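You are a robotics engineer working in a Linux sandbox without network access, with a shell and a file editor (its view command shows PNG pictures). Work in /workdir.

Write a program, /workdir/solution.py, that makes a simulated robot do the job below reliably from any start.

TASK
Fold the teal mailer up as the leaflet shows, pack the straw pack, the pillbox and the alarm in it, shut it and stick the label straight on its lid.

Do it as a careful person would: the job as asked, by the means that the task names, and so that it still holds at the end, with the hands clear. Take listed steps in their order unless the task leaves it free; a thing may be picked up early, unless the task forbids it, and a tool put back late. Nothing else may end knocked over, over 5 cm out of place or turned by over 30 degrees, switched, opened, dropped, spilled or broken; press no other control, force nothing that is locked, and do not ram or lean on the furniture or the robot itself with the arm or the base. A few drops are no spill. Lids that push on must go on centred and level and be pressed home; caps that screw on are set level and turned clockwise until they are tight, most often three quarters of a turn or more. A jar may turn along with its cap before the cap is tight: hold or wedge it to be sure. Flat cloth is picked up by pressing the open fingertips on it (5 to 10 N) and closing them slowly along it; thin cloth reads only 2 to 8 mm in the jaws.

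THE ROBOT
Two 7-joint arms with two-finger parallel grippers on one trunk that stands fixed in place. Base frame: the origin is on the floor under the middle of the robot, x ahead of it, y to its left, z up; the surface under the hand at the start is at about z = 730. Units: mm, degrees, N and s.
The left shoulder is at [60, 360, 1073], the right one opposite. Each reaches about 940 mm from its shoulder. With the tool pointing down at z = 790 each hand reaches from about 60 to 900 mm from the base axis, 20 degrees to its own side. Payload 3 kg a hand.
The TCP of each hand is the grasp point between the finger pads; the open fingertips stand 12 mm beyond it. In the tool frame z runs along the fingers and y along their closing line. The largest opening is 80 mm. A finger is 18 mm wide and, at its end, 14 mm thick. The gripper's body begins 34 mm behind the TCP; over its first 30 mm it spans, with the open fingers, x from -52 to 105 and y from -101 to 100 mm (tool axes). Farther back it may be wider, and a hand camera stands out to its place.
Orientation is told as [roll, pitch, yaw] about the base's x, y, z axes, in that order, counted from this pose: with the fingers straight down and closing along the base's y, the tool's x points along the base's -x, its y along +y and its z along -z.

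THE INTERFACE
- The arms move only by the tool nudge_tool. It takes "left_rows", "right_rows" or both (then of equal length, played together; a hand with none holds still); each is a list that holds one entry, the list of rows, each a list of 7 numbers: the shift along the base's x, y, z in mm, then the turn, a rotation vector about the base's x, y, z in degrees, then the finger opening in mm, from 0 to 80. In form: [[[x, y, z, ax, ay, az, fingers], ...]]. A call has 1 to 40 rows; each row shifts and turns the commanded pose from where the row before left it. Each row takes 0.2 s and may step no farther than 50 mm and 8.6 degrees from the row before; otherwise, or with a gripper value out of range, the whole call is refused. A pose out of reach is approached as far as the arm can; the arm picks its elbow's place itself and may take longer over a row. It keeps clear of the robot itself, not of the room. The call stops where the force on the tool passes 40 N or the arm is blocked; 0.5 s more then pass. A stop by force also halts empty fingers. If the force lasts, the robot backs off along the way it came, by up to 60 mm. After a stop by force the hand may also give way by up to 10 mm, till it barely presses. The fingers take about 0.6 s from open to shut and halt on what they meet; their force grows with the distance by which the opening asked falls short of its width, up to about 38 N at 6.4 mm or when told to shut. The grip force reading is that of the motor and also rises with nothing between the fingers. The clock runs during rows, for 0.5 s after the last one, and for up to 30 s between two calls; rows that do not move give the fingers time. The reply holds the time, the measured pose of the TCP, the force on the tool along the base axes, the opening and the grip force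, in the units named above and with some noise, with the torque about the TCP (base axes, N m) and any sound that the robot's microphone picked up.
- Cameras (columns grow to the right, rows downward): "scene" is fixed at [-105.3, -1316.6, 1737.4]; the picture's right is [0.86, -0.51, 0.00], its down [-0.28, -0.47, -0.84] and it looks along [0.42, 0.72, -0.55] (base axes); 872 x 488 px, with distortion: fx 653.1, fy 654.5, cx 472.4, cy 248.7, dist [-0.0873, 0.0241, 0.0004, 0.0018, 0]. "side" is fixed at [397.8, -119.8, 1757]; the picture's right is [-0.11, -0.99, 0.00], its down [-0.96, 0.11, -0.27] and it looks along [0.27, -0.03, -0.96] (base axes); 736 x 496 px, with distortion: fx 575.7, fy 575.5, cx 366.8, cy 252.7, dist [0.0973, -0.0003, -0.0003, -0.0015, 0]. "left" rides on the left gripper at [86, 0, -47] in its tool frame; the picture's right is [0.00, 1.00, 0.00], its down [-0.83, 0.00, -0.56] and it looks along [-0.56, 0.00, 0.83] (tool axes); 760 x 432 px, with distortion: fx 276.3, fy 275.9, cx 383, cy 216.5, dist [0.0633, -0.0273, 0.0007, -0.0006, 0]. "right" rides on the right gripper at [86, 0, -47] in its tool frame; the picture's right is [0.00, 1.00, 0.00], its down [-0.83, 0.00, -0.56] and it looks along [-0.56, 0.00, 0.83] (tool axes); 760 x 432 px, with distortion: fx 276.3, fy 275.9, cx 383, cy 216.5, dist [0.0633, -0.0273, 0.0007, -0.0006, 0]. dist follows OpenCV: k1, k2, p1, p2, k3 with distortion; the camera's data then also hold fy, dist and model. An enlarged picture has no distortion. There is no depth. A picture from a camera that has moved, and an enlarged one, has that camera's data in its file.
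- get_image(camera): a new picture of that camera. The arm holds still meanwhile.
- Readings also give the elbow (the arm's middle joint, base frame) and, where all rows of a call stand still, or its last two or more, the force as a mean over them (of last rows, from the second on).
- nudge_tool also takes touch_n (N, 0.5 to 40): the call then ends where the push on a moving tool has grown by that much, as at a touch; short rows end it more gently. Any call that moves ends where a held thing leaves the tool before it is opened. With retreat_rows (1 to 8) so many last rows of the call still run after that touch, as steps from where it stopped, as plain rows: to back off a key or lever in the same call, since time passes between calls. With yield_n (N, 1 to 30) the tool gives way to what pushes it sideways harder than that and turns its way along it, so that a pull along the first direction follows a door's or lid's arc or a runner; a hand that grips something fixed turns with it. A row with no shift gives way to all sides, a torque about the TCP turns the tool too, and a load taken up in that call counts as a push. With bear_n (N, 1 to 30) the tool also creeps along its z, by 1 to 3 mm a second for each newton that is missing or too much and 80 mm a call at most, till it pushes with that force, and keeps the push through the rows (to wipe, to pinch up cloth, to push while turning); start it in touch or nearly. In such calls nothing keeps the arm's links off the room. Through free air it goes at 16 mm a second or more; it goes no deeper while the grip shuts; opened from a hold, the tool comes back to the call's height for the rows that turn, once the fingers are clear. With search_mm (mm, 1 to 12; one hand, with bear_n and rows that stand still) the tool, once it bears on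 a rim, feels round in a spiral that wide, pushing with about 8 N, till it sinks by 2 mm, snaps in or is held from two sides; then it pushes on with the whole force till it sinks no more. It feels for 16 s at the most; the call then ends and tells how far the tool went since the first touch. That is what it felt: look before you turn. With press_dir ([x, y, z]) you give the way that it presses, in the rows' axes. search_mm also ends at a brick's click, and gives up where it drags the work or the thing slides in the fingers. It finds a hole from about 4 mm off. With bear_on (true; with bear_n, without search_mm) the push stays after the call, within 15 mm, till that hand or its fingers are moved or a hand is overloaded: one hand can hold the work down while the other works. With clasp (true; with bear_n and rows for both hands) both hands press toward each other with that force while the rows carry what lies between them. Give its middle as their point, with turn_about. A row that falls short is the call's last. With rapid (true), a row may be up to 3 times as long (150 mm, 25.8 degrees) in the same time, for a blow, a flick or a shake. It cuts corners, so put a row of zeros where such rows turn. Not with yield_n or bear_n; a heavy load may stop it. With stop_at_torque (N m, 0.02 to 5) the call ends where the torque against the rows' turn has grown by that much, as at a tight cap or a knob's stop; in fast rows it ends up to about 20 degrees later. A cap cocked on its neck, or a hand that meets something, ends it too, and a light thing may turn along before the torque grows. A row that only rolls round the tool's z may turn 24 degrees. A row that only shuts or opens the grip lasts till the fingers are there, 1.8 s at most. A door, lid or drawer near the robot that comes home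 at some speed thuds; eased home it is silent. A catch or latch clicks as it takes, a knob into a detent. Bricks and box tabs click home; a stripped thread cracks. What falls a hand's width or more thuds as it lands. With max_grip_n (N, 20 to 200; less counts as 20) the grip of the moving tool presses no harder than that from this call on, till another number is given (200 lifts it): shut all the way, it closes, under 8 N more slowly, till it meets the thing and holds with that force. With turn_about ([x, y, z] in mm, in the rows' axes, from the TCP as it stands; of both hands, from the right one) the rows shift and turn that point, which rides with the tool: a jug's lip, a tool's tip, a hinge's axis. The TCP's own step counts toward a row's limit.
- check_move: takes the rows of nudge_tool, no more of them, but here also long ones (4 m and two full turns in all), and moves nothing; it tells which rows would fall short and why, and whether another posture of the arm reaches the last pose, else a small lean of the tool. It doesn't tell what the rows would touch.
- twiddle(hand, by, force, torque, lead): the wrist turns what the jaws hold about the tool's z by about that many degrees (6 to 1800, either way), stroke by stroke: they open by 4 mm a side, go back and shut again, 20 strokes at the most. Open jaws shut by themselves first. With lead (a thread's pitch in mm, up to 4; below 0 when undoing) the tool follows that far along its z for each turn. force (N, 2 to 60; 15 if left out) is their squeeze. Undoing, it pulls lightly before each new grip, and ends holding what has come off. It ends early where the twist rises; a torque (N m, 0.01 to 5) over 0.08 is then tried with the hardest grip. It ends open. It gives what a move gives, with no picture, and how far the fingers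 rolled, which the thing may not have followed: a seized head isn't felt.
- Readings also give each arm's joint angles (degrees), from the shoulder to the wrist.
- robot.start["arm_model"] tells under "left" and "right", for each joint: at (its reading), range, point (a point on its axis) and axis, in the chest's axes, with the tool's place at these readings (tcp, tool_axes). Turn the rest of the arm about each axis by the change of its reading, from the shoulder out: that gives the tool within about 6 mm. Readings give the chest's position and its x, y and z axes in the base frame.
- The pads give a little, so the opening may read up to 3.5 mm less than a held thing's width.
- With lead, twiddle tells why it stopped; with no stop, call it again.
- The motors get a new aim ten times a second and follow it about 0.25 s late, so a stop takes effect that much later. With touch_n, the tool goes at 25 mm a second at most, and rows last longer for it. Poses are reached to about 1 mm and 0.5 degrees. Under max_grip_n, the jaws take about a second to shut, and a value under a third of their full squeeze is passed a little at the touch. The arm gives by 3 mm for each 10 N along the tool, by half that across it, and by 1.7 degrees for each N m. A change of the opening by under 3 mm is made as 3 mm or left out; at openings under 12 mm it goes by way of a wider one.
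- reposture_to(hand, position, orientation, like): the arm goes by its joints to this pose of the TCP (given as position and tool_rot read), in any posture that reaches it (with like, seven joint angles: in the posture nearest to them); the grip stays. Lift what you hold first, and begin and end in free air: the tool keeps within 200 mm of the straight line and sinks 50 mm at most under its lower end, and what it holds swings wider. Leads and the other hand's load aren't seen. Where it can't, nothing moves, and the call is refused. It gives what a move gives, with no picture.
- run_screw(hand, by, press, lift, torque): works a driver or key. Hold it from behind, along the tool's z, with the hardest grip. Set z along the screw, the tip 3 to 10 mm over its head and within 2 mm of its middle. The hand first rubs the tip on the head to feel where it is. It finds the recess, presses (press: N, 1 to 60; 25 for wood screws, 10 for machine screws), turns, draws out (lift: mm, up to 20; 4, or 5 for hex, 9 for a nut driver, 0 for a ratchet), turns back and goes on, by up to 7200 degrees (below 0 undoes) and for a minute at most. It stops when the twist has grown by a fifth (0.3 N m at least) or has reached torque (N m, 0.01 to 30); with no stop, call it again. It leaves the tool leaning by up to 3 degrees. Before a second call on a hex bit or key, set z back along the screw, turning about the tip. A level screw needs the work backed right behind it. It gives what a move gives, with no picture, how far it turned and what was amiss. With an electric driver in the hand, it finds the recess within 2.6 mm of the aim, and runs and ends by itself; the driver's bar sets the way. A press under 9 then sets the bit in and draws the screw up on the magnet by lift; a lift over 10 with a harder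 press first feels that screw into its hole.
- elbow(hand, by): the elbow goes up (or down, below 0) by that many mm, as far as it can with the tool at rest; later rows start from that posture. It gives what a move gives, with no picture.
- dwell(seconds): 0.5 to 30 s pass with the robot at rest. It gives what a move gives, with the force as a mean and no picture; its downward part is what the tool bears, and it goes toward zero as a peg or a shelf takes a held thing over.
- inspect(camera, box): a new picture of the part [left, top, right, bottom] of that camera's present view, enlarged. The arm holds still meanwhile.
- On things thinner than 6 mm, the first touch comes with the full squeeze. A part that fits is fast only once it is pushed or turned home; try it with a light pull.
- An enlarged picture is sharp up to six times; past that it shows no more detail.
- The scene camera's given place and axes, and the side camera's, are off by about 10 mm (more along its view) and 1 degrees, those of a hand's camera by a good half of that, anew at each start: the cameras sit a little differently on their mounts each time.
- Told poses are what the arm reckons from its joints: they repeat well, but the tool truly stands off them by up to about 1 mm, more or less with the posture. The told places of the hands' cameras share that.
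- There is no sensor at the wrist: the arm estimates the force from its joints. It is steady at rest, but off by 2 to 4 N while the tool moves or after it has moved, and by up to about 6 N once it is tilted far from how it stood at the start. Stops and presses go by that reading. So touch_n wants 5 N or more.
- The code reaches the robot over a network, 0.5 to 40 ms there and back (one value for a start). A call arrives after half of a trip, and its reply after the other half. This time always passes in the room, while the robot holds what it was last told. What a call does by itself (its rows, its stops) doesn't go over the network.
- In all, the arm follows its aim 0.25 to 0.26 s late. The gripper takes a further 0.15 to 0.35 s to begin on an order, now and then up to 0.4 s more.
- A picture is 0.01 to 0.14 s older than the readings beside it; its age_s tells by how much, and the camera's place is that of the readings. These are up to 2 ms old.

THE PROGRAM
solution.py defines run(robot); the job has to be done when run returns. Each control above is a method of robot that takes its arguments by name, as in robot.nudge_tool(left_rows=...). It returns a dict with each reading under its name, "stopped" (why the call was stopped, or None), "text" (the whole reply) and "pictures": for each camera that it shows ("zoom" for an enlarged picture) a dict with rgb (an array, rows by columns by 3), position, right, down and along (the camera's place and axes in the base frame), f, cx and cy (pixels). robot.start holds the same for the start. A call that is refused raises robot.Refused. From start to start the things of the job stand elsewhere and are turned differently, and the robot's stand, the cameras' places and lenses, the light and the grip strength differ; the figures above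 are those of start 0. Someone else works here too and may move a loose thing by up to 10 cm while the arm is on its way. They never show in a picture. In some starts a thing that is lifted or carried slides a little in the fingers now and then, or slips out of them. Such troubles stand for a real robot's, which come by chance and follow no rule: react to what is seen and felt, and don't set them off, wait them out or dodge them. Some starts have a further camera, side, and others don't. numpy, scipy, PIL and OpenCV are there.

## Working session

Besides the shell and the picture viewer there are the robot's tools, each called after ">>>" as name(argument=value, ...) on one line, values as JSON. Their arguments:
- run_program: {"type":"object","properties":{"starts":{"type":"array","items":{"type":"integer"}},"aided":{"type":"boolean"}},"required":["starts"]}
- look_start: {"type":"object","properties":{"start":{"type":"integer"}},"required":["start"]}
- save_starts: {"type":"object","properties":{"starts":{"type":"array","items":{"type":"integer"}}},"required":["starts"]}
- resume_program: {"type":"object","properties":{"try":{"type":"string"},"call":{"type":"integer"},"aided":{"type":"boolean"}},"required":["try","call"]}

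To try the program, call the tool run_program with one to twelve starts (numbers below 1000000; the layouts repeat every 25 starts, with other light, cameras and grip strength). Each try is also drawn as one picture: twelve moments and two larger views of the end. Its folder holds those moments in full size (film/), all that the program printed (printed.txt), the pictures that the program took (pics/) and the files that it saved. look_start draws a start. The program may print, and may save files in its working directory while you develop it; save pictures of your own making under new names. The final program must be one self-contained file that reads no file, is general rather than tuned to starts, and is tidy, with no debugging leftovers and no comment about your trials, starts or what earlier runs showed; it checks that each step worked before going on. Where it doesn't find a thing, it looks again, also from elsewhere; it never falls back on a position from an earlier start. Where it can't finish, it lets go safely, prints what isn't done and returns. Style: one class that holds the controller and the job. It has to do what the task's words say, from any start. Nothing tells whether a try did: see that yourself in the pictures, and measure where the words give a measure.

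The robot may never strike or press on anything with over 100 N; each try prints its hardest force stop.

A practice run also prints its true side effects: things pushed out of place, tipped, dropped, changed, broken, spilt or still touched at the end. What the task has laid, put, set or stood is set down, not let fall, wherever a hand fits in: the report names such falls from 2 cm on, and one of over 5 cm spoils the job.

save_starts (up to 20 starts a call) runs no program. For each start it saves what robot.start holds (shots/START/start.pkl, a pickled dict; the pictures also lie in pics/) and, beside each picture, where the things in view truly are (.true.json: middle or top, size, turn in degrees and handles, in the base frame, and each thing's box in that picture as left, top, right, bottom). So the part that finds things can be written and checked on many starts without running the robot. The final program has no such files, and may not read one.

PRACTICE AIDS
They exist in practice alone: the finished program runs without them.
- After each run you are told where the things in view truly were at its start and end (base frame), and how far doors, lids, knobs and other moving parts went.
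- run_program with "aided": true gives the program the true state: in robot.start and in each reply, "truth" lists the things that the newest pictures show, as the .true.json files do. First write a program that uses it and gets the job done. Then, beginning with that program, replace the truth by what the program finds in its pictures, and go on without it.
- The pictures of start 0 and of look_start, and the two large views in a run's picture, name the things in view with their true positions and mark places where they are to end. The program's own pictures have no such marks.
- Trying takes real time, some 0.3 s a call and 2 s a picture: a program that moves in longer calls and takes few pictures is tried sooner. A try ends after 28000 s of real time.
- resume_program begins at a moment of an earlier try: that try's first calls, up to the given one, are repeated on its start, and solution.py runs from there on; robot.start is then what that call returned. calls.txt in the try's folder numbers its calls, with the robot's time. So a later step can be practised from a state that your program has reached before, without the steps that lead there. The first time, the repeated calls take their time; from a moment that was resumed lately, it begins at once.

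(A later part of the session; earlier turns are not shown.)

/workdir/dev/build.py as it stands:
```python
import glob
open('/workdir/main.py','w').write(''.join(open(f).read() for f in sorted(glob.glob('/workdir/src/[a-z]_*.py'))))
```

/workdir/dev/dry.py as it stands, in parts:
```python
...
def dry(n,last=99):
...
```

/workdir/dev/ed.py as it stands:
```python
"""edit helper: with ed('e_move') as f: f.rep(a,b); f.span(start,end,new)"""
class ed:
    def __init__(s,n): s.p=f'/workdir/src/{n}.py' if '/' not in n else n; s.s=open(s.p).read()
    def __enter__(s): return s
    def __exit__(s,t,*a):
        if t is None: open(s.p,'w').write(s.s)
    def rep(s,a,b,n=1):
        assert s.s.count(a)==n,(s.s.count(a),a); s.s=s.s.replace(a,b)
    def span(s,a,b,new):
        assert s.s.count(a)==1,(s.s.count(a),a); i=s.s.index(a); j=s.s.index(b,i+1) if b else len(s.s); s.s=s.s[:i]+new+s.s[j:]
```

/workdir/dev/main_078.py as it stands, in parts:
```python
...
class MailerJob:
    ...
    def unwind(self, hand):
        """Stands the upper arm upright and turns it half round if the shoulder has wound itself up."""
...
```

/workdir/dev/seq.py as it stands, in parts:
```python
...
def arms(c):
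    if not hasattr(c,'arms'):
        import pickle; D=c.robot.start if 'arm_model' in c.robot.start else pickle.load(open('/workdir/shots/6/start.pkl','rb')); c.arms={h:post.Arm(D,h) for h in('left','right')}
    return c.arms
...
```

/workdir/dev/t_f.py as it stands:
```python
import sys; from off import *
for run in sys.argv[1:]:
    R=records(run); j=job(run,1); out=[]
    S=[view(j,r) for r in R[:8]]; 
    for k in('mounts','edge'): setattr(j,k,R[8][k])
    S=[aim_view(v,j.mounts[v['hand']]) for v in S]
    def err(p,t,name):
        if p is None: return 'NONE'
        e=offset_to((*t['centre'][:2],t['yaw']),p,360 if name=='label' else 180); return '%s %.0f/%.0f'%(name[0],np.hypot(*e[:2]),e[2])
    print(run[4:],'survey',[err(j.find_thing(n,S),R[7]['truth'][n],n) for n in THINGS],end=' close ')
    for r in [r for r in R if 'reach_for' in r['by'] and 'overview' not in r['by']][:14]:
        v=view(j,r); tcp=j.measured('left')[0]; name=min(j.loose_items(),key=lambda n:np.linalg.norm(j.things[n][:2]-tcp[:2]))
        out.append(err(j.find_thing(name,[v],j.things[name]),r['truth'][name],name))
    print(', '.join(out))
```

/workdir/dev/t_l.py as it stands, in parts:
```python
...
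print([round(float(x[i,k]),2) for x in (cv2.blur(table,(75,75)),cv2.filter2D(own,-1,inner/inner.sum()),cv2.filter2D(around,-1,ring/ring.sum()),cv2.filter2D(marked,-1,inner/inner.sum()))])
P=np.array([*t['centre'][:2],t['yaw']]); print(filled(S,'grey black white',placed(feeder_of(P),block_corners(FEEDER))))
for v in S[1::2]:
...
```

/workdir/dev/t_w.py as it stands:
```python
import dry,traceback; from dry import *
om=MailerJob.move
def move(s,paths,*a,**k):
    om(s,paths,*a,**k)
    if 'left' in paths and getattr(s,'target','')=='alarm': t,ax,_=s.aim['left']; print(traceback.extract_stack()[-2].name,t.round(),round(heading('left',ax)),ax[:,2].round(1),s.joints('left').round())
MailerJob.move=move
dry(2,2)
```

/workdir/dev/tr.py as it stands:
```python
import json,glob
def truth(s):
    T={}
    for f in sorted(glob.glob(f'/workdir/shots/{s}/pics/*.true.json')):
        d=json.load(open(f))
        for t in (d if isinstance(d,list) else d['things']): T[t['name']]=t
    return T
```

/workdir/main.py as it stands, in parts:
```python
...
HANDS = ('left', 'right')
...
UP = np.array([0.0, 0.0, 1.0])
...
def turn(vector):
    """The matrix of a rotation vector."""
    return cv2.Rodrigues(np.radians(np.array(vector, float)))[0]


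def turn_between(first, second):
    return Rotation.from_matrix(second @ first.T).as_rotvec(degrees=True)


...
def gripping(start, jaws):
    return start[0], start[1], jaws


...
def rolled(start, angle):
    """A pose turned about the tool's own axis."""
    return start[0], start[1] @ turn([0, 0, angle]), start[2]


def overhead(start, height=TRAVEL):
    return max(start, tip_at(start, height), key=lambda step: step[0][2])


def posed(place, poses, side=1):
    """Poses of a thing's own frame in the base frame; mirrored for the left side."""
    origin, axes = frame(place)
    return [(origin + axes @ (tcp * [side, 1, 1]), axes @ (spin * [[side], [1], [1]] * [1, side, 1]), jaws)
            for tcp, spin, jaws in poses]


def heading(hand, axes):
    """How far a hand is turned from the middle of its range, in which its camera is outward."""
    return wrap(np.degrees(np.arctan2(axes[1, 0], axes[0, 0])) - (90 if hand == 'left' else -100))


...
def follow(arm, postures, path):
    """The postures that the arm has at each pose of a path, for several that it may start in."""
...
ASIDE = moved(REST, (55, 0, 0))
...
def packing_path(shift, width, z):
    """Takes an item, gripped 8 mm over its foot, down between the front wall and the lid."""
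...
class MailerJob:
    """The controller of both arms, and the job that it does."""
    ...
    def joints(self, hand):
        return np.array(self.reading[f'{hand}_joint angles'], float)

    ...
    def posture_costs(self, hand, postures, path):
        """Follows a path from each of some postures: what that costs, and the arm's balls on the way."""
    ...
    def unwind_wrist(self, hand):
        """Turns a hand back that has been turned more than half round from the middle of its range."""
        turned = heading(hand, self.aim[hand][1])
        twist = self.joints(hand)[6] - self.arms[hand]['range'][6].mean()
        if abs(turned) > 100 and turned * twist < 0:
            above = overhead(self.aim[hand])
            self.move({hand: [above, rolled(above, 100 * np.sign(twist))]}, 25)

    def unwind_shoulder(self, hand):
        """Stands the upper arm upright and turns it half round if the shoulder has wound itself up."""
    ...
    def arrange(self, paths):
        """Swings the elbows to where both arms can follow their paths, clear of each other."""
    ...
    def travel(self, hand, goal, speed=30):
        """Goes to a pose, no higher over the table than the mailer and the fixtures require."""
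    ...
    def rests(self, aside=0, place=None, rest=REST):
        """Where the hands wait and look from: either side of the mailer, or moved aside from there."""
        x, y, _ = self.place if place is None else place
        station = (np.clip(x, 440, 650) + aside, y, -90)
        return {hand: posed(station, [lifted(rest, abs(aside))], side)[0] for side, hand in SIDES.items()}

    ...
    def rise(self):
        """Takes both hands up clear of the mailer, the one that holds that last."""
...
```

```bash
cd /workdir/dev; export OMP_NUM_THREADS=1 OPENBLAS_NUM_THREADS=1
cat >> t_w.py <<'E'
E
python - <<'E'
s=open('t_w.py').read().replace("dry(2,2)","""op=MailerJob.posture_costs
def pc(s,hand,P,path):
    r=op(s,hand,P,path)
    if len(P)==1: print('cost',r[0],[round(heading(hand,p[1])) for p in path[::3]]); print(follow(s.arms[hand],P,path)[::6,0].round())
    return r
MailerJob.posture_costs=pc
dry(2,2)""")
open('t_w.py','w').write(s)
E
python t_w.py | head -22
```

```text
cost [528.] [0, 35, 83, 126, 71, 19, -34, -87, -129, -155, -155]
[[  28.    9.    3.  122.   14.   44.  -69.]
 [  17.   51.    3.   64.   44.   42.  -45.]
 [  14.   80.   25.   15.   17.   87.   24.]
 [  14.   80.   34.   15.  -12.   87.  -24.]
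 [  21.   80.   -3.   15.    3.   87. -183.]
 [   4.   68.   27.   61.   22.   28. -253.]]
cost [457.] [0, -6, -33, -76, -130, -155, -155]
[[  28.    9.    3.  122.   14.   44.  -69.]
 [  11.   51.   12.   64.   36.   39. -102.]
 [   0.   54.   30.   66.   16.   36. -205.]
 [  -0.   77.   37.   57.    6.   26. -249.]]
arrange [600.  44. 992.] 0 [-0. -0. -1.] [ 26.  15.   2. 112.  14.  48. -70.]
prepare [850.  32. 992.] -155 [ 0. -1. -1.] [ -18.   98.  105.   61.  -85.   59. -209.]
travel [850.  32. 867.] -155 [ 0. -1. -1.] [ -17.  107.  101.   58.  -87.   51. -214.]
travel [850.  32. 787.] -155 [ 0. -1. -1.] [ -13.  112.  101.   50.  -87.   46. -221.]
pick_up [850.  32. 769.] -155 [ 0. -1. -1.] [ -11.  113.  101.   47.  -86.   45. -223.]
set_jaws [850.  32. 747.] -155 [ 0. -1. -1.] [  -8.  115.  102.   42.  -84.   44. -227.]
travel [688. 284. 779.] 0 [ 0.  1. -1.] [ -35.  113.   96.   94. -144.  131.  -47.]
set_jaws [688. 284. 747.] 0 [ 0.  1. -1.] [ -35.  115.   94.   92. -145.  128.  -46.]
shift [688. 284. 807.] 0 [ 0.  1. -1.] [ -35.  112.   98.   95. -142.  134.  -48.]
rest [550.  44. 992.] 0 [ 0. -0. -1.] [ -20.  130.  133.  117. -114.  128.  -19.]
```

```bash
cd /workdir/dev; export OMP_NUM_THREADS=1 OPENBLAS_NUM_THREADS=1
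python - <<'E'
from ed import ed
with ed('b_arm') as f:
    f.span("def rolled(start","def overhead(start","")
    f.rep("(120 < abs(yaw) < 300)","(120 < abs(yaw) < 280)")
    f.rep("def divided(starts",'''def winding(start, goal, yaw):
    """Poses from one to another that turn about the upright by a given angle, however large."""
    rest = turn_between(turn(yaw * UP) @ start[1], goal[1])
    return [(start[0] + part * (goal[0] - start[0]), turn(part * rest) @ turn(part * yaw * UP) @ start[1], start[2])
            for part in np.linspace(0, 1, 9)]


def divided(starts''')
with ed('e_move') as f:
    f.span("    def unwind_wrist(self","    def unwind_shoulder","")
    f.rep("self.unwind_shoulder(","self.unwind(");f.rep("def unwind_shoulder(","def unwind(")
    f.rep("            self.unwind_wrist(hand)\n","")
    f.span("    def prepare(self","    def rests(self",'''    def way_round(self, hand, goal):
        """If a hand is or will be turned far: poses high up that turn it the way its wrist has room for."""
        ends = overhead(self.aim[hand]), overhead(goal)
        first, last = (heading(hand, axes) for _, axes, _ in ends)
        if max(abs(first), abs(last)) < 110:
            return []
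        return min((winding(*ends, last - first - full) for full in (0, 360 * np.sign(last - first))),
                   key=lambda way: self.posture_costs(hand, self.joints(hand)[None], way + [goal])[0][0])

    def prepare(self, hand, goal):
        """Gets an arm ready to travel to a pose: places its elbow, and turns its wrist if that goes far."""
        way = self.way_round(hand, goal)
        if not self.carrier:
            path = way + [overhead(goal), goal]
            self.arrange({other: path if other == hand else [self.aim[other]] * len(path) for other in HANDS})
        self.move({hand: way}, 25)

''')
    f.rep("""                self.rise()
                self.move({hand: [gripping(rest""","""                self.rise()
                for hand, rest in self.rests(aside).items():
                    self.move({hand: self.way_round(hand, rest)}, 25)
                self.move({hand: [gripping(rest""")
with ed('f_see') as f:
    f.rep("""        self.rise()
        for x in (430, 520):""","""        self.rest()
        for x in (430, 520):""")
with ed('h_job') as f:
    f.rep("""        self.unwind_wrist('left')
        self.travel('left', posed(self.place, packing_path(shift, width, self.stack)['bring'][0], -1)[0], 25)
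""","""        goal = posed(self.place, packing_path(shift, width, self.stack)['bring'][0], -1)[0]
        self.prepare('left', goal)
        self.travel('left', goal, 25)
""")
E
python build.py; python t_w.py | grep -v "^ \[\|^\[\[" | head -22
```

```text
cost [488.] [0, -63, -114, -155]
cost [25.] [0, 83, 153, -155]
arrange [600.  44. 992.] 0 [-0. -0. -1.] [ 26.  15.   2. 112.  14.  48. -70.]
prepare [850.  32. 992.] -155 [ 0. -1. -1.] [ 26.  52. -12.  62.  58.  47. 101.]
travel [850.  32. 867.] -155 [ 0. -1. -1.] [24. 63. -8. 59. 63. 40. 93.]
travel [850.  32. 787.] -155 [ 0. -1. -1.] [23. 74. -7. 51. 65. 38. 91.]
pick_up [850.  32. 769.] -155 [ 0. -1. -1.] [23. 77. -6. 48. 65. 38. 91.]
set_jaws [850.  32. 747.] -155 [ 0. -1. -1.] [22. 81. -6. 43. 64. 38. 91.]
cost [1410.] [-155, -97, -39, 0]
cost [594.] [-155, 128, 51, 0]
prepare [688. 284. 992.] 0 [ 0.  1. -1.] [ 11. 105. -27. -44. -21. 129. -86.]
travel [688. 284. 779.] 0 [ 0.  1. -1.] [ 10. 124. -27. -42. -20. 112. -73.]
set_jaws [688. 284. 747.] 0 [ 0.  1. -1.] [ 10. 126. -27. -40. -19. 109. -71.]
shift [688. 284. 807.] 0 [ 0.  1. -1.] [ 10. 122. -27. -44. -20. 115. -75.]
rest [688. 284. 807.] 0 [ 0.  1. -1.] [ 10. 122. -27. -44. -20. 115. -75.]
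rest [550.  44. 992.] 0 [-0. -0. -1.] [ 30. 116.   3. -69.  10. 127. -55.]
2 edge 428 wall [ 508 -120  -80] tray [543   0 -90] lid [503  60 -90] t 69 real 26
   1 make room: room l -75, reach l -12 | park straw [598 386  90]; grip alarm 48; park alarm [688 311 270]
```

```bash
cd /workdir/dev; export OMP_NUM_THREADS=1 OPENBLAS_NUM_THREADS=1
python - <<'E'
from ed import ed
with ed('b_arm') as f:
    f.span("def winding(start","def divided(starts",'''def winding(start, goal, spot, yaw):
    """Poses from one to another by way of a spot, where they turn about the upright by a given angle."""
    rest = turn_between(turn(yaw * UP) @ start[1], goal[1])
    turning = [(spot, turn(part * rest) @ turn(part * yaw * UP) @ start[1], start[2]) for part in np.linspace(0, 1, 9)]
    return [start, *turning, gripping(goal, start[2])]


''')
with ed('e_move') as f:
    f.rep("""        return min((winding(*ends, last - first - full) for""","""        spot = np.r_[560, self.rests(rest=ASIDE)[hand][0][1:]]
        return min((winding(*ends, spot, last - first - full) for""")
E
python build.py; python t_w.py | grep -v "^ \[\|^\[\[" | head -22; (timeout 280 python dry.py 0 > /tmp/d1.txt 2>&1 &) ; timeout 280 python dry.py 10 > /tmp/d2.txt 2>&1; sleep 8; cut -c1-200 /tmp/d1.txt /tmp/d2.txt
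```

```text
cost [747.] [0, -42, -98, -155]
cost [26.] [0, 53, 133, -155]
arrange [600.  44. 992.] 0 [-0. -0. -1.] [ 26.  15.   2. 112.  14.  48. -70.]
prepare [850.  32. 992.] -155 [ 0. -1. -1.] [ 23.  51.  -7.  63.  54.  45. 103.]
travel [850.  32. 867.] -155 [ 0. -1. -1.] [22. 63. -4. 60. 59. 38. 94.]
travel [850.  32. 787.] -155 [ 0. -1. -1.] [21. 73. -2. 51. 60. 36. 92.]
pick_up [850.  32. 769.] -155 [ 0. -1. -1.] [21. 77. -2. 48. 60. 36. 92.]
set_jaws [850.  32. 747.] -155 [ 0. -1. -1.] [20. 81. -2. 43. 59. 36. 92.]
cost [1412.] [-155, -116, -58, 0]
cost [25.] [-155, 154, 77, 0]
prepare [688. 284. 992.] 0 [ 0.  1. -1.] [ 17.  27.   2.  96. -43.  78. -54.]
travel [688. 284. 779.] 0 [ 0.  1. -1.] [ 17.  48.  -0.  93. -48.  64. -42.]
set_jaws [688. 284. 747.] 0 [ 0.  1. -1.] [ 17.  52.  -1.  91. -48.  63. -40.]
shift [688. 284. 807.] 0 [ 0.  1. -1.] [ 17.  45.   0.  95. -47.  66. -43.]
rest [688. 284. 807.] 0 [ 0.  1. -1.] [ 17.  45.   0.  95. -47.  66. -43.]
rest [550.  44. 992.] 0 [-0. -0. -1.] [  4.  10.  28. 122.   9.  44. -65.]
2 edge 428 wall [ 508 -120  -80] tray [543   0 -90] lid [503  60 -90] t 76 real 20
   1 make room:  | park straw [598 386  90]; grip alarm 48; park alarm [688 311 270]
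0 edge 428 wall [ 508 -160  -80] tray [523   0 -90] lid [503  60 -90] t 1091 real 53
   1 make room:  | park pillb [628 336   0]
   2 raise the front wall:  | push [ 538. -160.  -50.]; push [ 508. -160.  -80.]
   13 pack the straw pack:  | grip straw 4
   18 stick the label on: fix r 8 | 
10 edge 432 wall [512   0 -80] tray [547 -20 -90] lid [507  60 -90] t 1107 real 65
   1 make room:  | park straw [692 411  90]; grip pillb 24; park pillb [602 436  90]
   2 raise the front wall:  | push [555.  36.  -9.]; push [512.   0. -80.]
   18 stick the label on: fix r 8 | 
```

```bash
cd /workdir/dev; export OMP_NUM_THREADS=1 OPENBLAS_NUM_THREADS=1
sed -i "s/'grey black white'/'grey black shade white'/" t_l.py; sed -i '/^C=placed/,$d' t_l.py; echo "print([(n,j.find_thing(n,S)) for n in THINGS])" >> t_l.py; python t_l.py | tail -3; python t_f.py 078_start23 078_start4 | cut -c1-200
```

```text
[0.73, 0.85, 0.63, 0.85]
0.8418581800316611
[('straw pack', array([686., 277.,  12.])), ('pillbox', array([901.5, 338. ,  42.8])), ('alarm', array([518., 408.,  90.])), ('label', array([ 815. , -352.5,  -69. ]))]
start23 survey ['s 1/-0', 'p 3/-2', 'a 2/-2', 'l 710/8'] close s 1/0, s 2/0, p 1/-2, NONE, p 1/1, p 3/-1, p 1/-2, p 1/0, a 3/2, a 4/-1, s 2/0, s 3/-0, p 2/1, p 2/0
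start4 survey ['s 1/0', 'p 4/-1', 'a 2/-0', 'l 1/-2'] close s 0/0, s 1/0, p 1/0, p 1/1, a 2/2, a 3/-1, a 2/0, a 3/0
```

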